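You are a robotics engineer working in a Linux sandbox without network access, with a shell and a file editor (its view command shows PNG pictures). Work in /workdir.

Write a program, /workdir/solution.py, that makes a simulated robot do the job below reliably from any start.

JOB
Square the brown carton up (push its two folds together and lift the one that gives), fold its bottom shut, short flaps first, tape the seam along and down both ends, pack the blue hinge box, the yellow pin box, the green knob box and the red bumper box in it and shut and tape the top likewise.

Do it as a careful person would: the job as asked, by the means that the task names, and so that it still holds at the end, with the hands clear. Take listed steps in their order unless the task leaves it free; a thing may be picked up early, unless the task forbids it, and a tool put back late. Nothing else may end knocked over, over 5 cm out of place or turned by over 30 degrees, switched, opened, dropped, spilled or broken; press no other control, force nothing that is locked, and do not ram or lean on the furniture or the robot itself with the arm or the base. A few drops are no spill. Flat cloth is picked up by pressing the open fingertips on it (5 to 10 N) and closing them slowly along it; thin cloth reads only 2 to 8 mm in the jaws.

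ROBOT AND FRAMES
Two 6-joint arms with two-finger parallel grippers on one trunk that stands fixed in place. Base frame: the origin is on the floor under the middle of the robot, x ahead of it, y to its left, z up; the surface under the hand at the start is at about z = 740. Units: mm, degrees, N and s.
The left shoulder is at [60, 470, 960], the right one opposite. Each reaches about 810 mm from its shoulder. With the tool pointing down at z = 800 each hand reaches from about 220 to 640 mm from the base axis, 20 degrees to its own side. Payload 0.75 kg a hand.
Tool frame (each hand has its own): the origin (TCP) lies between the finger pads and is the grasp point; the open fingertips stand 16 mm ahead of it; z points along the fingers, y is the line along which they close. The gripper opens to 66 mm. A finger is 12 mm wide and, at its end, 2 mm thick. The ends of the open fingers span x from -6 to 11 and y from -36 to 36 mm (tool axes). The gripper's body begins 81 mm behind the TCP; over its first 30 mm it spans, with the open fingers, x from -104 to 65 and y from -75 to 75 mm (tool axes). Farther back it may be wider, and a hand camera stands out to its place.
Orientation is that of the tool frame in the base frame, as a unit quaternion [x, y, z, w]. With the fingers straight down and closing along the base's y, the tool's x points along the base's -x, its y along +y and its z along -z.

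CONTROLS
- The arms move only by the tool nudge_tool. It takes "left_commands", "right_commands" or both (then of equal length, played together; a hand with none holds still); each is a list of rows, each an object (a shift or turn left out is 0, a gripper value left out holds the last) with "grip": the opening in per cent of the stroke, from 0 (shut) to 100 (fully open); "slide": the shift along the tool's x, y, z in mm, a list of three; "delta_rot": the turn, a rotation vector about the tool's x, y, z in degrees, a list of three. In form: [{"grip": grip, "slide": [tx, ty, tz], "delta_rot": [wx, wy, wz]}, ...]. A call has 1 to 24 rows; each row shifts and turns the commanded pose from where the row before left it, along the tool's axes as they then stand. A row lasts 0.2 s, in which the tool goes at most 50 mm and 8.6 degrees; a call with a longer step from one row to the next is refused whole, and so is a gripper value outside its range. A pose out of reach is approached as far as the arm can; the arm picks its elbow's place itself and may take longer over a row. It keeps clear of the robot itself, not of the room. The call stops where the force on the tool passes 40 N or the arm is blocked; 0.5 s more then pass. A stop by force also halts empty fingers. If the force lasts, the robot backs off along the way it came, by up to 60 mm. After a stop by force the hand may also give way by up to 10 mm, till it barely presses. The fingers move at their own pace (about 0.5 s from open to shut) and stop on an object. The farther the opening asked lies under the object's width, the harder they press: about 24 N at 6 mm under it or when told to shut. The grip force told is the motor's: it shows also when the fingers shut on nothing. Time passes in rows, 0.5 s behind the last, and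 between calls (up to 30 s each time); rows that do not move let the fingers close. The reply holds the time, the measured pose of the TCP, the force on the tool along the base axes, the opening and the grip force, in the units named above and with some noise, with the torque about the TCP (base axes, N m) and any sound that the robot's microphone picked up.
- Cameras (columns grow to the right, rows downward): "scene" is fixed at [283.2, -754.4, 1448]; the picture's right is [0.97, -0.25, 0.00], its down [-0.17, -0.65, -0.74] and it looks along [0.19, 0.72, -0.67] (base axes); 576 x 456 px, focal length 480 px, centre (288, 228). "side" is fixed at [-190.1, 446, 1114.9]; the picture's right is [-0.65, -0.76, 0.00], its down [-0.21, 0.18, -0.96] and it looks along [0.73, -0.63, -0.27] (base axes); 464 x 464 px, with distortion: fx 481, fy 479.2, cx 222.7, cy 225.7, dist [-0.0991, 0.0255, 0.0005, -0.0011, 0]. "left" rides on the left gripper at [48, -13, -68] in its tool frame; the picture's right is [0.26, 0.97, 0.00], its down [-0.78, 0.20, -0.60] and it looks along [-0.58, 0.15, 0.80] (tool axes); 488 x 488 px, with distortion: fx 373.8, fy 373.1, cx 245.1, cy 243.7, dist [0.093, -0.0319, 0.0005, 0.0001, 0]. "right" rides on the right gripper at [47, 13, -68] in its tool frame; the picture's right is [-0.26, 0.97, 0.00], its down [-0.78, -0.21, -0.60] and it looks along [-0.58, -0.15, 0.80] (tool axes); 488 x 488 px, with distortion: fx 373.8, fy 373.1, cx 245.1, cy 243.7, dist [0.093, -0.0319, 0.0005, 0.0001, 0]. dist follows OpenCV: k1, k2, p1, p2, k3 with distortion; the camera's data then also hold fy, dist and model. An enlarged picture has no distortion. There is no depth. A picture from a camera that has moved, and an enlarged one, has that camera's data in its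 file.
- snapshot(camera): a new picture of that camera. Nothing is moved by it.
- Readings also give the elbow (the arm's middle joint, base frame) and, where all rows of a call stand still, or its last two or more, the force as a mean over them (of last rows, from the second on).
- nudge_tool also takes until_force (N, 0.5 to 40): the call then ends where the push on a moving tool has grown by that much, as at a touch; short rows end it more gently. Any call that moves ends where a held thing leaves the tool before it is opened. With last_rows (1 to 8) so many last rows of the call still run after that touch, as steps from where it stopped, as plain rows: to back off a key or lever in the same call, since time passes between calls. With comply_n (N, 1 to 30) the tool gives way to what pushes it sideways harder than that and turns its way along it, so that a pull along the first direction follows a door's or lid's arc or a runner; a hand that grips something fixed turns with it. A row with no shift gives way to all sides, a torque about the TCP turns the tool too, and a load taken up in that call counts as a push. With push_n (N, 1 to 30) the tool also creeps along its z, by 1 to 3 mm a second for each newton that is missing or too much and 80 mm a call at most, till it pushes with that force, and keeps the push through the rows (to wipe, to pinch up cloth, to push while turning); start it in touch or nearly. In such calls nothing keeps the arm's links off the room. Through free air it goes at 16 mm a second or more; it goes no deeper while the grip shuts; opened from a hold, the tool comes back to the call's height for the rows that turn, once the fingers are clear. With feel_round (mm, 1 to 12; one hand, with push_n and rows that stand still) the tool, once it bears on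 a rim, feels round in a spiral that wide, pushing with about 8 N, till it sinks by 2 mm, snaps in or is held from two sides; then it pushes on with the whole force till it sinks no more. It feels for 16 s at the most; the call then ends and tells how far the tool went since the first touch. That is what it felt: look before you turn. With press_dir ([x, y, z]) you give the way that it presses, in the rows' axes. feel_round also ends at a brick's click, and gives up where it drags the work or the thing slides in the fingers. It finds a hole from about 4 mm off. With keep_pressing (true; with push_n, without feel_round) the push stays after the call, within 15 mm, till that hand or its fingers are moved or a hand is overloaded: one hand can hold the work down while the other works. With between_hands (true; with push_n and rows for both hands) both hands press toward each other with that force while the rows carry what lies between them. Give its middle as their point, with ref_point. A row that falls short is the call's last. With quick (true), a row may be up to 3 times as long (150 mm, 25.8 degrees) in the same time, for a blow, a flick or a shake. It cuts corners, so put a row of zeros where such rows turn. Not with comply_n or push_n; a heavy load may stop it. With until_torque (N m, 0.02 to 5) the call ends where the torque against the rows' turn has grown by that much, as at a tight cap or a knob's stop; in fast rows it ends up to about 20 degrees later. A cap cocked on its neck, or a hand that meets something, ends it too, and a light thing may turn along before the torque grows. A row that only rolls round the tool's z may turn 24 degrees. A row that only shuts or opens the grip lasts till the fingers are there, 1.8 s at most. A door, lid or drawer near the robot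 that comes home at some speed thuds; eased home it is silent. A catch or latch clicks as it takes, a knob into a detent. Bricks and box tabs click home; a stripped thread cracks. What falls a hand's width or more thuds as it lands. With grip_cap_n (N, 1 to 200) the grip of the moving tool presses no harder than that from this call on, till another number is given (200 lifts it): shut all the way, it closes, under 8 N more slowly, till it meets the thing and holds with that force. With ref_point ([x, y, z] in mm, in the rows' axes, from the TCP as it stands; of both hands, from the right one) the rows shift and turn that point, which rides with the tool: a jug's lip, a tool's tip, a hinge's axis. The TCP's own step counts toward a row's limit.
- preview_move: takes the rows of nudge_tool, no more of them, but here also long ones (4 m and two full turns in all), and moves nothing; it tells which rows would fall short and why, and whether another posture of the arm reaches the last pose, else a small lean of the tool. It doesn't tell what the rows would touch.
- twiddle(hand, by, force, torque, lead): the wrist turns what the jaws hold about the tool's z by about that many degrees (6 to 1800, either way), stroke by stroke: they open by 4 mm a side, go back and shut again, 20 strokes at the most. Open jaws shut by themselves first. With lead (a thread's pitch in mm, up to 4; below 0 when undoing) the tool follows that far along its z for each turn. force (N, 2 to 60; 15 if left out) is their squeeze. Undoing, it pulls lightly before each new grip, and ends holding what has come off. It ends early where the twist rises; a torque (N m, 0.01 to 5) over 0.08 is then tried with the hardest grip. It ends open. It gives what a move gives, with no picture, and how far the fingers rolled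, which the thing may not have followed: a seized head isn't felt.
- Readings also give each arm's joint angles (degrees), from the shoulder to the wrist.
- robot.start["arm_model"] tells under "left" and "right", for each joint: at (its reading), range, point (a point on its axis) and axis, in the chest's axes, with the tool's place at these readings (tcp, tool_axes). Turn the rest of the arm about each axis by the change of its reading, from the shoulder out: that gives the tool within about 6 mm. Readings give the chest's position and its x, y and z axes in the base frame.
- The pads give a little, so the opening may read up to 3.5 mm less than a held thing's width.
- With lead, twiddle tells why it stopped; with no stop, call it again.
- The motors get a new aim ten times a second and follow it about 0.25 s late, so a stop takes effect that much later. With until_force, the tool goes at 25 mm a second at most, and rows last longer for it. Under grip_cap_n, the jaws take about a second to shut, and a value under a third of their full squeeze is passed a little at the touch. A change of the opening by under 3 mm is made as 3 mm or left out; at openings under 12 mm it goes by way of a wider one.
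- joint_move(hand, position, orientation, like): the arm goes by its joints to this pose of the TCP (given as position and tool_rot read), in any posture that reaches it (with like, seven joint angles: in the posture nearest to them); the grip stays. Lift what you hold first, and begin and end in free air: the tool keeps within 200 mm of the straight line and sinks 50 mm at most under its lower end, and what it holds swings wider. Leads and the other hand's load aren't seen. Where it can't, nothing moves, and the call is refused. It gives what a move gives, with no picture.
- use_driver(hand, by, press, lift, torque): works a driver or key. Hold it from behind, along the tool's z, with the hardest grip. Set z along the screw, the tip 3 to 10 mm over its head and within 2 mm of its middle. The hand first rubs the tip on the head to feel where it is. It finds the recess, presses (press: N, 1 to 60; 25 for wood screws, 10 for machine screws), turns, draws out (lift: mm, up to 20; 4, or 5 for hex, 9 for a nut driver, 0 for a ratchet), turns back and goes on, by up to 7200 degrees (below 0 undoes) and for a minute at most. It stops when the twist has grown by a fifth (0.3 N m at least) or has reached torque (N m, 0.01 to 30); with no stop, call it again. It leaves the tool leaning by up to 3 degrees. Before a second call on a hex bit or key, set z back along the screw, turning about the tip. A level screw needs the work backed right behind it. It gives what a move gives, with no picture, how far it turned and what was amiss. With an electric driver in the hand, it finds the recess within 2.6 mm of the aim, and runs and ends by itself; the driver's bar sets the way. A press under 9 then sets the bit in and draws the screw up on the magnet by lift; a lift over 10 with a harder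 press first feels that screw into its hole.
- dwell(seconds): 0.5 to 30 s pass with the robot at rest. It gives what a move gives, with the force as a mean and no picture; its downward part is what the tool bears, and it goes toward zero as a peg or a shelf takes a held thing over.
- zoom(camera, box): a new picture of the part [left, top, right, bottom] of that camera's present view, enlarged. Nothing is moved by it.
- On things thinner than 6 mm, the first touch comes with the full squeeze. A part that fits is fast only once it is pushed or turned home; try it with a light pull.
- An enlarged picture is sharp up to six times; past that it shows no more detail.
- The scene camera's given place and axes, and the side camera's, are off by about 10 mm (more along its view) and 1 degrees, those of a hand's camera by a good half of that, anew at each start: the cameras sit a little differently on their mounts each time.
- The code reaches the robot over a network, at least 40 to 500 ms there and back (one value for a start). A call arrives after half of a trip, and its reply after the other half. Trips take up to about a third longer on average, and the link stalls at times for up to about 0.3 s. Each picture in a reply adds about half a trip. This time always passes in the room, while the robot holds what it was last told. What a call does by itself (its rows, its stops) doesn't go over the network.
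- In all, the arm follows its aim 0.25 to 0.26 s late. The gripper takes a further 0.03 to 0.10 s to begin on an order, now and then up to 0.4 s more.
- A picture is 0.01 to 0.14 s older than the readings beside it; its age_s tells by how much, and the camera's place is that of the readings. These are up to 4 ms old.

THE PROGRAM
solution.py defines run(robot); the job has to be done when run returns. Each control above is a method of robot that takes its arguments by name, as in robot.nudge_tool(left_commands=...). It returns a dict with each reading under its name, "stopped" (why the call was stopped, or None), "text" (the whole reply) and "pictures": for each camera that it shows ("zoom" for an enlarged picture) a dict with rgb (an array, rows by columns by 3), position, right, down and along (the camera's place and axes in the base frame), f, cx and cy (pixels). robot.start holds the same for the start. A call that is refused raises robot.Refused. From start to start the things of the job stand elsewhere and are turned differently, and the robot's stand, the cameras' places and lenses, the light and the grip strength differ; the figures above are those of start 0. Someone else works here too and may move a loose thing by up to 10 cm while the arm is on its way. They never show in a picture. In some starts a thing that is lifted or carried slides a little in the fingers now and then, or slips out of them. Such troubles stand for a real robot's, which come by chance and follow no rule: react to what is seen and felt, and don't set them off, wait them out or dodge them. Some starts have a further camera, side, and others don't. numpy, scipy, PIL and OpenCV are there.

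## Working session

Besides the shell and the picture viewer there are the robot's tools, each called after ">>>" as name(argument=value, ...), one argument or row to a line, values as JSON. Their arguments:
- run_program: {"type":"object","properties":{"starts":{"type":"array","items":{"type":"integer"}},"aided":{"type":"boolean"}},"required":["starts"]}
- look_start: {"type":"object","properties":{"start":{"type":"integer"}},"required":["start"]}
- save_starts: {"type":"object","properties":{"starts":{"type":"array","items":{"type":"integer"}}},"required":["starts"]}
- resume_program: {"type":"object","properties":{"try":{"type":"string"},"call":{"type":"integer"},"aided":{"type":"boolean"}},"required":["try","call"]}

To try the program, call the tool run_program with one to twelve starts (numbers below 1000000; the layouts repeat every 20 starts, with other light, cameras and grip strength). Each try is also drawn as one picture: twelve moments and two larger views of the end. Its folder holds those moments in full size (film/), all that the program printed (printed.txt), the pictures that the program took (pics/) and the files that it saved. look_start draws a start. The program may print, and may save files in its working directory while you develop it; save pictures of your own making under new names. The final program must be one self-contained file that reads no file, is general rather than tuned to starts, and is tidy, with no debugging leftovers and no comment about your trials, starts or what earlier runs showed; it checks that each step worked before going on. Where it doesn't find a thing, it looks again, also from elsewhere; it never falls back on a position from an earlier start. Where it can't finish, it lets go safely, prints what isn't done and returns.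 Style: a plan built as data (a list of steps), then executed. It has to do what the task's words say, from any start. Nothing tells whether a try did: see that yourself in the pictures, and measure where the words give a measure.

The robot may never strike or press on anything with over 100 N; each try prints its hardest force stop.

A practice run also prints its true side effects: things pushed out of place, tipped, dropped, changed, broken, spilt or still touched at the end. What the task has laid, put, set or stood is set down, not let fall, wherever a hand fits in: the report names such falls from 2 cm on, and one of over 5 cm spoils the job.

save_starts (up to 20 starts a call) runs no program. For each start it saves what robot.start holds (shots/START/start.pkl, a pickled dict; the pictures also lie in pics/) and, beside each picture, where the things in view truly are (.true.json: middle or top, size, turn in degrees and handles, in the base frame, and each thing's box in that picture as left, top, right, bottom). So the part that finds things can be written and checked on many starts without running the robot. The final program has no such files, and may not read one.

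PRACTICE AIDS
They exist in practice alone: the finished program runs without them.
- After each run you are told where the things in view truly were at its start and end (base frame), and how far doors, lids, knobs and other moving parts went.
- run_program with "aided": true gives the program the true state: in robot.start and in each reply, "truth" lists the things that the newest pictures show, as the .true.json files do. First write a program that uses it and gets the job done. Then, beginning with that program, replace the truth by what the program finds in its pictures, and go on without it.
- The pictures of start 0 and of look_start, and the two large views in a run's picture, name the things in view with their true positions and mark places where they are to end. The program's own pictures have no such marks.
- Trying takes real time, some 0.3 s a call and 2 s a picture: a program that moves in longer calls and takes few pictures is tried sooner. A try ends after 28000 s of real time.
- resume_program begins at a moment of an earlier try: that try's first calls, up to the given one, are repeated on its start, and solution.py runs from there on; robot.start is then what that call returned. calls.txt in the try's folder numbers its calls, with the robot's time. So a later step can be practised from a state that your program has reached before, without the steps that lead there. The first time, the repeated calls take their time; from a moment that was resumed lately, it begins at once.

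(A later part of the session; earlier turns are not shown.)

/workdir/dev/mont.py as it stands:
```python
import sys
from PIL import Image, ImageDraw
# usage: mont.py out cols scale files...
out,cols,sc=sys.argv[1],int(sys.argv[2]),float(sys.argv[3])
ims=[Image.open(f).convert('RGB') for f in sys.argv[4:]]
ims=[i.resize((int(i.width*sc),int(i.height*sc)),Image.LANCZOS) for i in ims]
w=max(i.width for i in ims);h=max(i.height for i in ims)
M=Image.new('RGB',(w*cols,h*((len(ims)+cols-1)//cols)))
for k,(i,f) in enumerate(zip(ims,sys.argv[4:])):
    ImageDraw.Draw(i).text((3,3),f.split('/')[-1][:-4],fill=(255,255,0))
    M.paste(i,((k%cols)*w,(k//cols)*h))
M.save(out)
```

```bash
cd /workdir; ls; ls src dev runs cal
```

```text
cal
dev
pics
runs
shots
solution.py
src
start0
tmp
cal:
17.pk

dev:
ba.py
ba2.py
ba3.py
base0.py
bot.py
design.py
devtools.py
e1.py
e2.py
e3.py
e4.py
e5.py
e6.py
e7.py
fing.py
kin.py
mk.sh
mont.py
off.py

runs:
002_start6
003_start6
004_start17
005_start17
006_start17
006_start5
007_start17
008_start17
009_start17
010_start17
011_start17
012_start17
013_start17
014_start17

src:
00_head.py
10_arm.py
20_calib.py
```

```bash
cd /workdir; cat src/00_head.py src/10_arm.py src/20_calib.py
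```

```text
"""Erect a flat carton, tape its bottom, pack four boxes and tape its top.

Lengths are in mm and angles in degrees, in the robot's base frame.
"""
import cv2
import numpy as np
from scipy.ndimage import map_coordinates
from scipy.optimize import least_squares
from scipy.spatial.transform import Rotation

HANDS = ("left", "right")
X, Y, Z = np.eye(3)


class Failed(Exception):
    """A step did not work out."""


# ---------------------------------------------------------------- geometry

def vec(*v):
    return np.array(v, float)


def norm(v):
    return float(np.linalg.norm(v))


def unit(v):
    v = np.asarray(v, float)
    return v / np.linalg.norm(v, axis=-1, keepdims=True)


def sin(a):
    return np.sin(np.radians(a))


def cos(a):
    return np.cos(np.radians(a))


def atan2(y, x):
    return np.degrees(np.arctan2(y, x))


def wrap(a, period=360.0):
    return (a + period / 2) % period - period / 2


def rx(a):
    c, s = cos(a), sin(a)
    return np.array([[1, 0, 0], [0, c, -s], [0, s, c]])


def ry(a):
    c, s = cos(a), sin(a)
    return np.array([[c, 0, s], [0, 1, 0], [-s, 0, c]])


def rz(a):
    c, s = cos(a), sin(a)
    return np.array([[c, -s, 0], [s, c, 0], [0, 0, 1]])


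def turn(rotvec):
    return cv2.Rodrigues(np.radians(np.asarray(rotvec, float)))[0]


def turn_of(matrix):
    return np.degrees(Rotation.from_matrix(matrix).as_rotvec())


def axes(z, y=None, x=None):
    """Axes with this z, and y (or x) as near as can be to the one given."""
    z = unit(z)
    x = unit(np.cross(y, z) if x is None else x - z * (z @ x))
    return np.column_stack([x, np.cross(z, x), z])


class Pose:
    """A rigid frame; `pose @ other` chains frames, `pose(points)` maps points."""

    def __init__(self, p=(0, 0, 0), R=None):
        self.p = np.array(p, float)
        self.R = np.eye(3) if R is None else np.array(R, float)

    def __matmul__(self, other):
        return Pose(self(other.p), self.R @ other.R)

    def __call__(self, points):
        return np.asarray(points, float) @ self.R.T + self.p

    def __add__(self, shift):
        return Pose(self.p + shift, self.R)

    def inv(self):
        return Pose(-self.R.T @ self.p, self.R.T)

    def back(self, distance):
        return self + -distance * self.R[:, 2]

    def turned(self, rotvec, about):
        R = turn(rotvec)
        return Pose(about + R @ (self.p - about), R @ self.R)

    def toward(self, other, share):
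        return Pose(self.p + share * (other.p - self.p),
                    self.R @ turn(share * turn_of(self.R.T @ other.R)))

    def gap(self, other):
        return norm(other.p - self.p), norm(turn_of(self.R.T @ other.R))

    @property
    def yaw(self):
        return atan2(self.R[1, 0], self.R[0, 0])


def small_pose(six):
    return Pose(six[:3], turn(six[3:6]))


# ---------------------------------------------------------------- the robot

class Arm:
    """Kinematics of one arm, with the corrections that calibration finds.

    Joint angles are kept in the right arm's sense; the left arm mirrors them.
    """
    UPPER = vec(59.55, 0, 300)
    FORE, HAND = 300.0, 199.7
    LOW = vec(-175, -104, 2, -175, -105, -175)
    HIGH = vec(175, 70, 178, 175, 126, 175)

    def __init__(self, name, start):
        self.name = name
        self.side = 1 if name == "left" else -1
        self.mirror = vec(-1, 1, 1, -1, 1, -1) if name == "left" else np.ones(6)
        self.shoulder = vec(*start["arm_model"][name]["point"][1]) + np.round(start["chest position"])
        self.zero = np.zeros(6)
        self.mount = Pose()
        self.given_camera = self.read_pose(start).inv() @ picture_pose(start["pictures"][name])

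    def read_pose(self, reply):
        return Pose(reply[self.name + "_position"],
                    Rotation.from_quat(reply[self.name + "_tool_rot"]).as_matrix())

    def read_joints(self, reply):
        coarse = np.delete(reply[self.name + "_joint angles"], 2) * self.mirror
        fine = self.joints(self.read_pose(reply), coarse)
        return coarse if fine is None or np.abs(fine - coarse).max() > 1 else fine

    def links(self, q):
        """Elbow, wrist and tool pose at these joint angles."""
        upper = rz(q[0]) @ ry(q[1])
        fore = upper @ ry(q[2])
        elbow = self.shoulder + upper @ self.UPPER
        wrist = elbow + self.FORE * fore[:, 2]
        R = fore @ rz(q[3]) @ ry(q[4]) @ rz(q[5])
        return elbow, wrist, Pose(wrist + self.HAND * R[:, 2], R)

    def tool(self, q):
        return self.links(q)[2]

    def joints(self, pose, near=None):
        """Joint angles that give this tool pose, or None if it is too far."""
        w = pose.p - self.HAND * pose.R[:, 2] - self.shoulder
        r, d, a = np.hypot(w[0], w[1]), norm(w), norm(self.UPPER)
        c = (a * a + d * d - self.FORE ** 2) / (2 * a * d)
        if abs(c) > 1:
            return None
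        upper = atan2(r, w[2]) - np.degrees(np.arccos(c))
        fore = atan2(r - a * sin(upper), w[2] - a * cos(upper)) % 360
        waist, lift = atan2(w[1], w[0]), upper - atan2(self.UPPER[0], self.UPPER[2])
        M = (rz(waist) @ ry(fore)).T @ pose.R
        bend = np.degrees(np.arccos(np.clip(M[2, 2], -1, 1)))
        both = [vec(waist, lift, fore - lift, atan2(s * M[1, 2], s * M[0, 2]), s * bend,
                    atan2(s * M[2, 1], -s * M[2, 0])) for s in (1, -1)]
        if near is None:
            return both[0]
        return near + min((wrap(q - near) for q in both), key=lambda dq: np.abs(dq).sum())

    def margin(self, q):
        """Degrees left to the nearest joint limit, for true joint angles."""
        if q is None:
            return -99.0
        return min((q - self.zero - self.LOW).min(), (self.HIGH - q + self.zero).min())

    @property
    def camera(self):
        """The hand camera's true pose in the tool frame."""
        return self.mount @ self.given_camera


def picture_pose(picture):
    R = np.column_stack([picture["right"], picture["down"], picture["along"]])
    return Pose(picture["position"], Rotation.from_matrix(R).as_matrix())


class View:
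    """A picture together with the pose and the lens of its camera."""

    def __init__(self, picture, camera):
        self.camera = camera
        self.rgb = picture["rgb"]
        self.given = self.pose = picture_pose(picture)
        self.focal = vec(picture["f"], picture.get("fy", picture["f"]))
        self.centre = vec(picture["cx"], picture["cy"])
        self.dist = np.array(picture.get("dist", np.zeros(5)), float)
        self.joints = self.width = None

    def pixels(self, points, pose=None):
        """Where points show; those behind or far beside the camera land far outside."""
        local = (pose or self.pose).inv()(points)
        xy = local[..., :2] / np.maximum(local[..., 2:], 1e-3)
        r2 = np.minimum((xy ** 2).sum(-1, keepdims=True), 1.5)
        xy = xy * (1 + self.dist[0] * r2 + self.dist[1] * r2 ** 2)
        return np.clip(xy * self.focal + self.centre - 0.5, -1e4, 1e4)

    def local_rays(self, pixels):
        xy = seen = (np.asarray(pixels, float) + 0.5 - self.centre) / self.focal
        for _ in range(6):
            r2 = (xy ** 2).sum(-1, keepdims=True)
            xy = seen / (1 + self.dist[0] * r2 + self.dist[1] * r2 ** 2)
        return unit(np.concatenate([xy, np.ones_like(xy[..., :1])], -1))

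    def on_level(self, pixels, z):
        """The points at height z that show at these pixels."""
        rays = self.local_rays(pixels) @ self.pose.R.T
        return self.pose.p + rays * (z - self.pose.p[2]) / np.minimum(rays[..., 2:], -1e-3)

    def inside(self, pixels, border=3):
        size = vec(*self.rgb.shape[1::-1])
        return ((pixels >= border) & (pixels <= size - 1 - border)).all(-1)


class Rig:
    """Moves the two arms in true (calibrated) coordinates and takes their pictures."""
    STROKE = 66.0

    def __init__(self, robot):
        self.robot = robot
        self.reply = robot.start
        self.arms = {h: Arm(h, robot.start) for h in HANDS}
        self.aim = {h: self.arms[h].read_joints(robot.start) for h in HANDS}

    def joints(self, hand):
        return self.arms[hand].read_joints(self.reply) + self.arms[hand].zero

    def pose(self, hand):
        return self.arms[hand].tool(self.joints(hand))

    def aimed(self, hand):
        return self.arms[hand].tool(self.aim[hand] + self.arms[hand].zero)

    def force(self, hand):
        return vec(*self.reply[hand + "_wrist_force"])

    def width(self, hand):
        return self.reply[hand + "_gripper_width"]

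    def call(self, control, **arguments):
        self.reply = getattr(self.robot, control)(**arguments)
        return self.reply

    def wait(self, seconds=0.5):
        self.call("dwell", seconds=seconds)

    def grip(self, hand, width, **options):
        """Set the opening in mm; returns the opening that the fingers came to."""
        rows = [{"grip": float(np.clip(100 * width / self.STROKE, 0, 100))}]
        self.call("nudge_tool", **{hand + "_commands": rows}, **options)
        return self.width(hand)

    def play(self, tracks, **options):
        """Run equally long lists of true joint angles, a row each; True if not stopped."""
        rows = {}
        for hand, track in tracks.items():
            arm = self.arms[hand]
            poses = [arm.tool(self.aim[hand])] + [arm.tool(q - arm.zero) for q in track]
            steps = [a.inv() @ b for a, b in zip(poses, poses[1:])]
            rows[hand] = [{"slide": s.p.tolist(), "delta_rot": turn_of(s.R).tolist()} for s in steps]
        count = len(next(iter(rows.values())))
        for first in range(0, count, 24):
            self.call("nudge_tool", **{h + "_commands": r[first:first + 24] for h, r in rows.items()}, **options)
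            if self.reply["stopped"]:
                for hand in tracks:
                    self.aim[hand] = self.arms[hand].read_joints(self.reply)
                return False
        for hand, track in tracks.items():
            self.aim[hand] = track[-1] - self.arms[hand].zero
        return True

    def tracks(self, paths, step=35.0, swing=7.0):
        """Joint angles along straight lines through equally many poses for each hand."""
        here = {h: self.aimed(h) for h in paths}
        tracks = {h: [self.aim[h] + self.arms[h].zero] for h in paths}
        for goals in zip(*paths.values()):
            gaps = np.array([here[h].gap(goal) for h, goal in zip(paths, goals)])
            count = max(1, int(np.ceil((gaps / (step, swing)).max())))
            for hand, goal in zip(paths, goals):
                for i in range(1, count + 1):
                    q = self.arms[hand].joints(here[hand].toward(goal, i / count), tracks[hand][-1])
                    if self.arms[hand].margin(q) < 0.5:
                        raise Failed(f"the {hand} hand cannot reach {goal.p.round()}")
                    tracks[hand].append(q)
                here[hand] = goal
        return {h: track[1:] for h, track in tracks.items()}

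    def move_both(self, paths, step=35.0, swing=7.0, **options):
        return self.play(self.tracks(paths, step, swing), **options)

    def move(self, hand, *poses, **options):
        return self.move_both({hand: poses}, **options)

    def swing(self, goals, step=40.0):
        """Go to these true joint angles (a set for each hand), straight in joint space."""
        starts = {h: self.aim[h] + self.arms[h].zero for h in goals}
        count = 1
        for hand, goal in goals.items():
            poses = [self.arms[hand].tool(q) for q in np.linspace(starts[hand], goal, 13)]
            gaps = np.array([a.gap(b) for a, b in zip(poses, poses[1:])])
            count = max(count, int(np.ceil(12 * (gaps / (step, step / 5)).max())))
        return self.play({h: list(np.linspace(starts[h], goal, count + 1)[1:]) for h, goal in goals.items()})

    def settle(self, hand, goal, within=1.5, tries=4):
        """In free air, aim off by what the soft joints fall short, till the tool is at the goal."""
        for _ in range(tries):
            now, aimed = self.pose(hand), self.aimed(hand)
            distance, angle = now.gap(goal)
            if distance < within and angle < within:
                return
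            self.move(hand, Pose(aimed.p + 0.8 * (goal.p - now.p),
                                 turn(0.8 * turn_of(goal.R @ now.R.T)) @ aimed.R))

    def look(self, hand):
        view = View(self.robot.snapshot(camera=hand)["pictures"][hand], hand)
        arm = self.arms[hand]
        view.joints, view.width = arm.read_joints(self.reply), self.width(hand)
        view.pose = self.true_camera(view, arm.zero, arm.mount)
        return view

    def true_camera(self, view, zero, mount):
        arm = self.arms[view.camera]
        return arm.tool(view.joints + zero) @ mount @ arm.tool(view.joints).inv() @ view.given


# ---------------------------------------------------------------- calibration

# Postures that show the bench from many sides, in an order that is free to swing through.
SURVEY = {
    "left": [(-80, 38, 34, 60, 118, 49), (-39, 40, 30, -30, 71, -100), (-72, 8, 95, 34, 43, -144),
             (-80, -21, 134, 50, 73, -8), (1, 34, 70, -52, 100, 43), (1, -8, 125, -64, 71, 17)],
    "right": [(-9, -6, 95, 59, 81, 73), (-20, 8, 106, 42, 90, -64), (71, -19, 136, -56, 80, -8),
              (65, 40, 59, -58, 103, -53), (53, 48, 30, -18, 109, 76), (62, -9, 105, -29, 33, 148)],
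}
PARKED = {"left": vec(-15, -25, 115, 0, 85, -15), "right": vec(15, -25, 115, 0, 85, 15)}

# Outline of an open finger as its hand camera sees it, in the tool frame: (from, to, samples).
FINGER_OUTLINE = [((-18.0, 37.4, -27.7), (-3.4, 33.3, 11.8), 14),
                  ((0.8, 32.8, 16.4), (5.8, 32.8, 16.4), 5),
                  ((8.8, 35.9, 13.5), (15.1, 49.9, -18.2), 14)]


def sample(image, pixels):
    return map_coordinates(image, [pixels[..., 1], pixels[..., 0]], order=1, mode="nearest")


def fit_mount(arm, views):
    """How the camera sits on the hand, from where its open fingers show."""
    view = views[0]
    brightest = np.sort([v.rgb[..., 0] for v in views], axis=0)[-2:].mean(0)
    image = np.log(cv2.GaussianBlur(brightest, (0, 0), 0.8) + 25)
    flips = [vec(1, s, 1) for s in (1, -1)]
    points = np.vstack([np.linspace(a, b, n) * f for f in flips for a, b, n in FINGER_OUTLINE])
    along = np.vstack([[unit(np.subtract(b, a)) * f * f[1]] * n for f in flips for a, b, n in FINGER_OUTLINE])
    six = np.zeros(6)

    def shown(six, points):
        return view.pixels(points, small_pose(six) @ arm.given_camera)

    for reach in (70, 45, 25, 12, 6, 3):
        here = shown(six, points)
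        outward = unit(shown(six, points + 0.1 * along) - here)[:, ::-1] * (1, -1)
        offsets = np.arange(-reach, reach + 0.1, 0.25)
        profile = sample(image, here[:, None] + offsets[:, None] * outward[:, None])
        rise = np.exp(profile[:, 6:]) - np.exp(profile[:, :-6]) if reach < 4 else profile[:, 6:] - profile[:, :-6]
        edge = here + offsets[3:-3][rise.argmax(1), None] * outward
        good = view.inside(edge) & (rise.max(1) > 0.15)
        six = least_squares(
            lambda s: np.r_[((shown(s, points) - edge) * outward).sum(1)[good] / max(0.5, reach / 8),
                            s / (6, 6, 6, 0.7, 0.7, 0.7)], six, loss="soft_l1").x
    return six


def match_views(views):
    """Pairs of rays (view, ray, view, ray) that show the same spot."""
    sift = cv2.SIFT_create(1500, contrastThreshold=0.015)
    found = []
    for view in views:
        keys, marks = sift.detectAndCompute(cv2.cvtColor(view.rgb, cv2.COLOR_RGB2GRAY), None)
        found.append((view.local_rays([np.subtract(k.pt, 0.25) for k in keys]),
                      np.sqrt(marks / marks.sum(1, keepdims=True))))
    pairs = []
    for i, (rays_i, marks_i) in enumerate(found):
        for j, (rays_j, marks_j) in enumerate(found[:i]):
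            alike = marks_i @ marks_j.T
            best = np.argpartition(-alike, 1, axis=1)[:, :2]
            unlike = 1 - np.take_along_axis(alike, best, 1)
            good = (unlike[:, 0] < 0.58 * unlike[:, 1]) & (alike.argmax(0)[best[:, 0]] == np.arange(len(best)))
            a, b = rays_i[good], rays_j[best[good, 0]]
            moved = np.linalg.norm(a - b, axis=1) > 0.02
            a, b = a[moved], b[moved]
            if len(a) < 12:
                continue
            _, fits = cv2.findEssentialMat(a[:, :2] / a[:, 2:], b[:, :2] / b[:, 2:], np.eye(3),
                                           cv2.RANSAC, 0.999, 1 / 374)
            if fits is not None and fits.sum() >= 10:
                pairs += [(i, p, j, q) for p, q, ok in zip(a, b, fits[:, 0]) if ok]
    return pairs


def fit_joint_zeros(rig, views):
    """Find the joints' zeros and the cameras' mounts that make all views agree.

    Returns for each hand how many matched spots bear the result out.
    """
    pairs = match_views(views)
    if not pairs:
        return dict.fromkeys(HANDS, 0)
    first, rays_a, second, rays_b = (np.array(column) for column in zip(*pairs))
    count = len(views)
    prior = np.concatenate([np.r_[np.zeros(6), fit_mount(rig.arms[h], [v for v in views if v.camera == h])]
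                            for h in HANDS] + [np.zeros(6 * count)])
    spread = np.r_[[1, 1, 1, 3, 3, 5, 0.8, 0.8, 0.8, 0.3, 0.3, 0.3] * 2, [0.5, 0.5, 0.5, 0.1, 0.1, 0.1] * count]
    state = prior.copy()

    def camera(i, state):
        own = state[12 * HANDS.index(views[i].camera):][:12]
        pose, slack = rig.true_camera(views[i], own[:6], small_pose(own[6:])), state[24 + 6 * i:][:6]
        return Pose(pose.p + slack[:3], turn(slack[3:]) @ pose.R)

    for scale in (30, 20, 10, 10, 5, 3, 2, 1, 1, 0.7, 0.5, 0.5):
        poses = [camera(i, state) for i in range(count)]
        chain = np.zeros((count, 6, len(state)))
        for i, pose in enumerate(poses):
            chain[i, :, 24 + 6 * i:30 + 6 * i] = np.eye(6)
            for k in 12 * HANDS.index(views[i].camera) + np.arange(12):
                other = camera(i, state + 0.01 * (np.arange(len(state)) == k))
                chain[i, :, k] = np.r_[other.p - pose.p, turn_of(other.R @ pose.R.T)] / 0.01
        places, turns = np.array([p.p for p in poses]), np.array([p.R for p in poses])
        a, b = np.einsum("nij,nj->ni", turns[first], rays_a), np.einsum("nij,nj->ni", turns[second], rays_b)
        base, normal = places[second] - places[first], np.cross(a, b)
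        by_a, by_b = np.cross(a, np.cross(b, base)), np.cross(b, np.cross(base, a))
        pixel = np.sqrt((by_a ** 2 + by_b ** 2).sum(1)) / views[0].focal[0]
        miss = (base * normal).sum(1) / pixel
        across = normal - unit(base) * (normal * unit(base)).sum(1, keepdims=True)
        slope = (np.einsum("ni,nik->nk", np.c_[-across, np.radians(by_a)], chain[first])
                 + np.einsum("ni,nik->nk", np.c_[across, np.radians(by_b)], chain[second]))
        weight = 1 / (1 + (miss / scale) ** 2) / scale
        slope *= (weight / pixel)[:, None]
        state -= np.linalg.solve(slope.T @ slope + np.diag(spread ** -2),
                                 slope.T @ (miss * weight) + (state - prior) / spread ** 2)
    for k, hand in enumerate(HANDS):
        rig.arms[hand].zero = state[12 * k:12 * k + 6]
        rig.arms[hand].mount = small_pose(state[12 * k + 6:12 * k + 12])
    for i, view in enumerate(views):
        view.pose = camera(i, state)
    owners = np.array([v.camera for v in views])[np.r_[first, second]][np.tile(np.abs(miss) < 1, 2)]
    return {h: int((owners == h).sum()) for h in HANDS}


def survey(rig):
    views = []
    for hand in HANDS:
        rig.swing(PARKED)
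        for posture in SURVEY[hand]:
            rig.swing({hand: vec(*posture)})
            rig.wait()
            views.append(rig.look(hand))
    rig.swing(PARKED)
    return views
```

```bash
cd /workdir; cat dev/devtools.py dev/mk.sh dev/off.py dev/e7.py
```

```text
# ---- development helpers
import os,pickle,hashlib,time
from PIL import Image
np.set_printoptions(precision=1,suppress=True,linewidth=200)
def start_key(robot):
    m=robot.start['pictures']['scene']['position'] if 'scene' in robot.start.get('pictures',{}) else None
    return None if m is None else '_'.join(str(int(round(v))) for v in m)
def save_view(v,name):
    Image.fromarray(v.rgb).save(name+'.png'); pickle.dump(v.__dict__|{'given':(v.given.p,v.given.R),'pose':(v.pose.p,v.pose.R)},open(name+'.pkl','wb'))
def load_view(f):
    d=pickle.load(open(f,'rb')); v=View.__new__(View); v.__dict__.update(d); v.given=Pose(*d['given']); v.pose=Pose(*d['pose']); return v
class Counting:
    def __init__(s,robot,n=0): s._r=robot; s.n=n; s.start=robot.start; s.Refused=robot.Refused; s.truth=robot.start.get('truth')
    def __getattr__(s,name):
        f=getattr(s._r,name)
        def g(**kw):
            s.n+=1; r=f(**kw)
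            if r.get('truth'): s.truth=r['truth']
            if r.get('stopped'): print(f'   #{s.n} stopped:',r['stopped'])
            for k in r:
                if 'sound' in k or 'heard' in k: print(f'   #{s.n}',k,r[k])
            return r
        return g
def start_no(): return os.getcwd().split('start')[-1].split('_')[0]
def dev_rig(robot):
    rig=Rig(Counting(robot)); f=f'/workdir/cal/{start_no()}.pk'
    if os.path.exists(f):
        for h,(z,p,R) in pickle.load(open(f,'rb')).items(): rig.arms[h].zero=z; rig.arms[h].mount=Pose(p,R)
    else:
        views=survey(rig); print(fit_joint_zeros(rig,views)); os.makedirs('/workdir/cal',exist_ok=True)
        for i,v in enumerate(views): save_view(v,f'/workdir/cal/{start_no()}_{i:02d}')
        pickle.dump({h:(a.zero,a.mount.p,a.mount.R) for h,a in rig.arms.items()},open(f,'wb'))
    return rig
class _P(pickle.Pickler):
    def persistent_id(s,o):
        if isinstance(o,type) and globals().get(o.__name__) is o and o.__name__ not in('Rotation',): return 'c:'+o.__name__
        if isinstance(o,Counting): return 'robot'
def checkpoint(obj,name):
    rig=obj if isinstance(obj,Rig) else obj.rig
    rig.wait()
    with open(name+'.ck','wb') as f: pickle.dump(rig.robot.n,f); _P(f).dump(obj)
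    print('CHECKPOINT',name,rig.robot.n)
def restore(robot,path):
    with open('/workdir/runs/'+path+'.ck','rb') as f:
        c=Counting(robot,pickle.load(f))
        class U(pickle.Unpickler):
            def persistent_load(s,i): return c if i=='robot' else globals()[i[2:]]
        return U(f).load()
def things(rig): return {t['name'].replace('brown carton ','').replace('brown ',''):t for t in rig.robot.truth or []}
def tell(rig,tag='',hands=HANDS,more=()):
    T=things(rig); s=f'#{rig.robot.n} {tag}'
    for h in hands: s+=f" {h[0].upper()}{rig.pose(h).p.round().astype(int).tolist()} e{(rig.pose(h).p-rig.aimed(h).p).round().astype(int).tolist()} F{rig.force(h).round().astype(int).tolist()} w{rig.width(h):.0f}"
    for n in('carton',)+tuple(more):
        if n in T: t=T[n]; s+=f" | {n} {[int(v) for v in t['centre']]} y{t.get('yaw')} t{t.get('tilt')}"
    s+=' '+' '.join(f"{''.join(w[0] for w in n.split()[:2])}{t['now']:.0f}" for n,t in sorted(T.items()) if 'now' in t and n not in('back wall','left wall') and (abs(t['now'])>1))
    print(s.replace(', ',','))
def shot(rig,cam,name,at=None,size=250):
    if cam in HANDS and at is None: v=rig.look(cam); save_view(v,name); return v
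    if at is None: p=rig.robot.snapshot(camera=cam)['pictures'][cam]
    else:
        v=rig.look(cam) if cam in HANDS else View(pickle.load(open(f'/workdir/shots/{int(start_no())%20}/start.pkl','rb'))['pictures'][cam],cam)
        u=v.pixels(vec(*at)); r=size*v.focal[0]/norm(vec(*at)-v.pose.p)
        H,W=v.rgb.shape[:2]
        p=rig.robot.zoom(camera=cam,box=[int(max(0,u[0]-r)),int(max(0,u[1]-r)),int(min(W,u[0]+r)),int(min(H,u[1]+r))])['pictures']['zoom']
    v=View(p,cam); save_view(v,name); return v
def tip(p,R): return Pose(vec(*p)-R@vec(3,0,16),R)
#!/bin/bash
cd /workdir; cat src/[0-8]*.py dev/devtools.py "$@" > solution.py
import glob,sys
for f in sorted(glob.glob('/workdir/src/[0-8]*.py'))+['/workdir/dev/devtools.py']: exec(compile(open(f).read(),f,'exec'))
class FakeRobot:
    Refused=Exception
    def __init__(s,n): s.start=pickle.load(open(f'/workdir/shots/{n%20}/start.pkl','rb'))
def off_rig(n):
    rig=Rig(FakeRobot(n)); f=f'/workdir/cal/{n}.pk'
    if os.path.exists(f):
        for h,(z,p,R) in pickle.load(open(f,'rb')).items(): rig.arms[h].zero=z; rig.arms[h].mount=Pose(p,R)
    return rig
def ortho(v,z,x0,x1,y0,y1,res=1.0,grid=50,F=None):
    xs=np.arange(x1,x0,-res); ys=np.arange(y1,y0,-res)
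    P=np.stack([*np.meshgrid(xs,ys,indexing='ij'),np.full((len(xs),len(ys)),z)],-1)
    u=v.pixels(P if F is None else F(P)).astype(np.float32); im=cv2.remap(v.rgb,u[...,0],u[...,1],cv2.INTER_CUBIC)
    if grid:
        for x in range(-(-x0//grid)*grid,x1,grid):
            r=int((x1-x)/res); im[min(r,len(xs)-1),::3]=(0,255,255); cv2.putText(im,str(x),(0,r),0,.35,(255,255,255))
        for y in range(-(-y0//grid)*grid,y1,grid):
            c=int((y1-y)/res); im[::3,min(c,len(ys)-1)]=(0,255,255); cv2.putText(im,str(y),(c,10),0,.35,(255,255,255))
    return im
def show(ims,cols=None,name='a'):
    cols=cols or len(ims); h=max(i.shape[0] for i in ims); w=max(i.shape[1] for i in ims)
    M=np.zeros((h*(-(-len(ims)//cols)),w*cols,3),np.uint8)
    for k,i in enumerate(ims): M[k//cols*h:k//cols*h+i.shape[0],k%cols*w:k%cols*w+i.shape[1]]=i
    Image.fromarray(M).save(f'/workdir/tmp/{name}.png')
def chisel(p,heading,pitch):
    d=unit(heading); z=d*cos(pitch)-Z*sin(pitch); R=axes(z,x=-X)
    s=np.sign(R[2,1]); 
    return Pose(vec(*p)-R@vec(3,-s*33,16),R)
def run(robot):
    rig=dev_rig(robot)
    rig.swing(PARKED)
    P=tip((440,-235,753),axes(-Z,y=Y))
    rig.swing({'right':rig.arms['right'].joints(P+Z*100)}); rig.move('right',P+Z*10); rig.move('right',P+Z*-9,step=5); tell(rig)
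    rig.move('right',P+vec(-118,0,-9),step=15); tell(rig)
    rig.move('right',rig.pose('right')+Z*100); tell(rig)
    c=things(rig)['carton']; C=Pose(c['centre'],rz(c['yaw']+90))
    L=chisel(C(vec(0,132,-1)),-Y,55); R=chisel(C(vec(0,-302,8)),Y,60)
    rig.swing({'left':rig.arms['left'].joints(L+Z*150),'right':rig.arms['right'].joints(R+Z*150)})
    rig.move_both({'left':[L+Z*15],'right':[R+Z*15]}); 
    rig.settle('left',L+Z*15); rig.settle('right',R+Z*10)
    print('L',L.p,'R',R.p)
    rig.move('left',rig.aimed('left')+Z*-22,step=3)
    rig.settle('right',R,0.7,6); tell(rig)
    checkpoint(rig,'a')
    L=rig.pose('left')+Y*-10
    R=R+Y*10
    for k in range(12):
        dl=(L.p-rig.pose('left').p)*[.8,.8,0]; dr=(R.p+Z*max(0,k-3)*2-rig.pose('right').p)*[.8,0,.8]+Y*6
        ok=rig.move_both({'left':[rig.aimed('left')+dl],'right':[rig.aimed('right')+dr]},step=4); tell(rig)
        if k==3: shot(rig,'right','r1');shot(rig,'left','l1')
        if not ok or things(rig)['right wall']['now']>6: break
    shot(rig,'scene','s1',(440,-230,800),350)
```

View /workdir/start0/pics/000_scene.png

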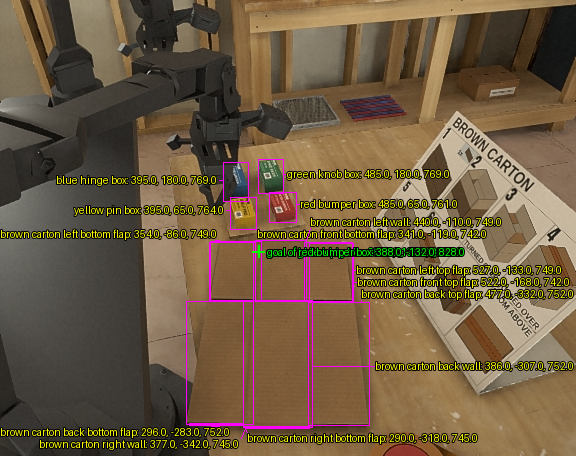

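```bash
cd /workdir; ls runs/014_start17 runs/014_start17/*/; cat runs/014_start17/printed.txt; python3 -c "
import json,glob
for t in json.load(open(glob.glob('shots/17/pics/*scene.true.json')[0])): print(t)
" | cut -c1-420
```

```text
runs/014_start17:
a.ck
calls.txt
film
film.png
l1.pkl
l1.png
pics
printed.txt
r1.pkl
r1.png
s1.pkl
s1.png
solution.py

runs/014_start17/film/:
00_0s.png
01_6s.png
02_12s.png
03_12s.png
04_17s.png
05_22s.png
06_28s.png
07_33s.png
08_38s.png
09_38s.png
10_44s.png
11_46s.png

runs/014_start17/pics/:
000_left.json
000_left.png
000_right.json
000_right.png
000_scene.json
000_scene.png
000_side.json
000_side.png
034_right.json
034_right.png
035_left.json
035_left.png
044_zoom.json
044_zoom.png
#4  L[295,406,1056] e[-1,0,-2] F[4,-2,3] w66 R[448,-234,769] e[5,1,9] F[0,-1,11] w66 | carton [440,-150,742] y-90.0 t0 rw2
#5  L[295,407,1056] e[-1,0,-2] F[4,-1,1] w66 R[340,-232,770] e[15,3,10] F[10,2,9] w66 | carton [346,-147,742] y-94.0 t0 rw2
#6  L[295,407,1056] e[-1,0,-2] F[4,-2,2] w66 R[336,-232,864] e[-4,0,-6] F[-1,0,-4] w66 | carton [344,-148,742] y-94.0 t0 rw2
L [356.2 -34.2 773. ] R [ 325.9 -428.7  780.4]
#22  L[358,-43,782] e[-1,-10,17] F[-3,2,10] w65 R[325,-428,780] e[2,4,1] F[3,-2,-1] w66 | carton [344,-148,742] y-94.0 t0 rw2
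CHECKPOINT a 23
#24  L[359,-46,781] e[0,-5,16] F[-6,8,13] w65 R[326,-423,780] e[1,3,1] F[4,-2,-4] w66 | carton [344,-149,742] y-94.0 t0 rw2
#25  L[362,-49,781] e[3,-3,16] F[-8,12,15] w66 R[326,-419,779] e[2,2,0] F[4,-4,-4] w66 | carton [346,-151,742] y-94.0 t0 rw2
#26  L[362,-49,781] e[6,0,16] F[-5,11,15] w66 R[328,-418,780] e[4,-4,-1] F[5,-9,-5] w66 | carton [346,-152,742] y-94.0 t0 rw2
#27  L[362,-50,781] e[9,3,16] F[-10,17,19] w66 R[328,-418,780] e[6,-9,-2] F[5,-13,-1] w66 | carton [346,-152,742] y-94.0 t0 rw2
#30  L[363,-50,781] e[13,5,16] F[-11,22,18] w66 R[328,-417,782] e[7,-15,-2] F[5,-17,-5] w66 | carton [346,-152,742] y-94.0 t0 rw3
#31  L[363,-50,781] e[17,8,16] F[-6,19,20] w66 R[328,-417,783] e[9,-21,-3] F[3,-23,-4] w66 | carton [346,-152,742] y-95.0 t0 rw3
#32  L[363,-50,781] e[21,10,16] F[-5,20,23] w66 R[328,-416,786] e[10,-26,-3] F[2,-28,-4] w66 | carton [346,-152,742] y-95.0 t0 rw4
#33  L[364,-50,781] e[25,13,16] F[-2,20,22] w66 R[328,-415,788] e[12,-31,-3] F[1,-31,-3] w66 | carton [347,-151,742] y-95.0 t0 rw5
#34  L[365,-49,781] e[31,16,16] F[-2,22,23] w66 R[327,-414,790] e[13,-36,-3] F[2,-35,-2] w66 | carton [347,-151,742] y-95.0 t0 rw6
   #35 stopped: stopped in row 2 (right hand): the arm was blocked (hand on something outside); the commanded pose is now the measured one
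#35  L[367,-48,781] e[0,0,0] F[-3,6,3] w66 R[328,-414,791] e[0,0,0] F[-1,0,0] w66 | carton [349,-149,742] y-95.0 t0 rw6
time_s
things
```

```bash
cd /workdir; python3 -c "
import json,glob
for t in json.load(open(glob.glob('shots/17/pics/*scene.true.json')[0]))['things']: print(t)
" | cut -c1-520; python3 dev/mont.py tmp/a.png 3 1.2 runs/014_start17/l1.png runs/014_start17/r1.png runs/014_start17/s1.png; nproc; free -g
```

```text
{'name': 'brown carton', 'centre': [440.0, -150.0, 742.0], 'size': [240.0, 101.0, 4.0], 'yaw': -90.0, 'tilt': 0, 'foot_top_z': [740.0, 743.0], 'box': [211, 239, 337, 298]}
{'name': 'blue hinge box', 'centre': [395.0, 180.0, 769.0], 'size': [95.0, 50.0, 40.0], 'yaw': -90.0, 'tilt': 0, 'foot_top_z': [749.0, 789.0], 'box': [82, 325, 172, 408]}
{'name': 'brown carton inside', 'top': [395.0, -150.0, 828.0], 'size': [228.0, 158.0], 'yaw': -90.0}
{'name': 'yellow pin box', 'centre': [395.0, 65.0, 764.0], 'size': [70.0, 45.0, 30.0], 'yaw': -90.0, 'tilt': 0, 'foot_top_z': [749.0, 779.0], 'box': [169, 291, 230, 349]}
{'name': 'green knob box', 'centre': [485.0, 180.0, 769.0], 'size': [80.0, 45.0, 40.0], 'yaw': -90.0, 'tilt': 0, 'foot_top_z': [749.0, 789.0], 'box': [53, 293, 128, 361]}
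{'name': 'red bumper box', 'centre': [485.0, 65.0, 761.0], 'size': [70.0, 45.0, 25.0], 'yaw': -90.0, 'tilt': 0, 'foot_top_z': [749.0, 774.0], 'box': [132, 262, 191, 313]}
{'name': 'spares board', 'centre': [440.0, 125.0, 744.0], 'size': [230.0, 170.0, 9.0], 'yaw': -90.0, 'tilt': 0, 'foot_top_z': [740.0, 749.0], 'box': [41, 262, 250, 426]}
{'name': 'brown carton left bottom flap', 'centre': [350.0, -115.0, 749.0], 'handles': [[315.0, -142.0, 750.0]], 'moves': 'turns', 'axis': [0.0, -1.0, 0.03], 'pivot': [393.0, -115.0, 749.0], 'now': 0.0, 'shut_open': [90.0, 0.0], 'box': [255, 239, 372, 326]}
{'name': 'brown carton front bottom flap', 'centre': [346.0, -150.0, 742.0], 'handles': [[311.0, -111.0, 742.0]], 'moves': 'turns', 'axis': [0.0, 1.0, 0.0], 'pivot': [389.0, -150.0, 742.0], 'now': 0.0, 'shut_open': [90.0, 0.0], 'box': [257, 241, 402, 329]}
{'name': 'brown carton left wall', 'centre': [440.0, -115.0, 749.0], 'moves': 'turns', 'axis': [-1.0, 0.0, 0.0], 'pivot': [440.0, -200.0, 750.0], 'now': 2.0, 'shut_open': [90.0, 0.0], 'box': [213, 212, 332, 295]}
{'name': 'brown carton back bottom flap', 'centre': [346.0, -320.0, 752.0], 'handles': [[312.0, -359.0, 752.0]], 'moves': 'turns', 'axis': [0.0, -1.0, 0.0], 'pivot': [389.0, -320.0, 752.0], 'now': 0.0, 'shut_open': [90.0, 0.0], 'box': [336, 178, 463, 265]}
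{'name': 'brown carton back wall', 'centre': [440.0, -320.0, 752.0], 'moves': 'turns', 'axis': [-1.0, 0.0, 0.0], 'pivot': [440.0, -440.0, 750.0], 'now': 178.0, 'shut_open': [90.0, 0.0], 'box': [289, 155, 425, 240]}
{'name': 'brown carton right bottom flap', 'centre': [350.0, -355.0, 745.0], 'handles': [[315.0, -328.0, 744.0]], 'moves': 'turns', 'axis': [0.0, 1.0, -0.03], 'pivot': [393.0, -355.0, 745.0], 'now': -0.0, 'shut_open': [90.0, 0.0]}
{'name': 'brown carton left top flap', 'centre': [530.0, -115.0, 749.0], 'handles': [[565.0, -115.0, 749.0]], 'moves': 'turns', 'axis': [0.0, 1.0, -0.03], 'pivot': [487.0, -115.0, 749.0], 'now': 0.0, 'shut_open': [90.0, 0.0], 'box': [181, 190, 289, 261]}
{'name': 'brown carton front top flap', 'centre': [534.0, -150.0, 742.0], 'handles': [[569.0, -150.0, 742.0]], 'moves': 'turns', 'axis': [0.0, -1.0, 0.0], 'pivot': [491.0, -150.0, 742.0], 'now': 0.0, 'shut_open': [90.0, 0.0], 'box': [180, 191, 289, 262]}
{'name': 'brown carton right wall', 'centre': [440.0, -355.0, 745.0], 'moves': 'turns', 'axis': [-1.0, 0.0, 0.0], 'pivot': [440.0, -270.0, 743.0], 'now': 2.0, 'shut_open': [90.0, 0.0]}
2
               total        used        free      shared  buff/cache   available
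Mem:               3           0           3           0           0           3
Swap:              0           0           0
```

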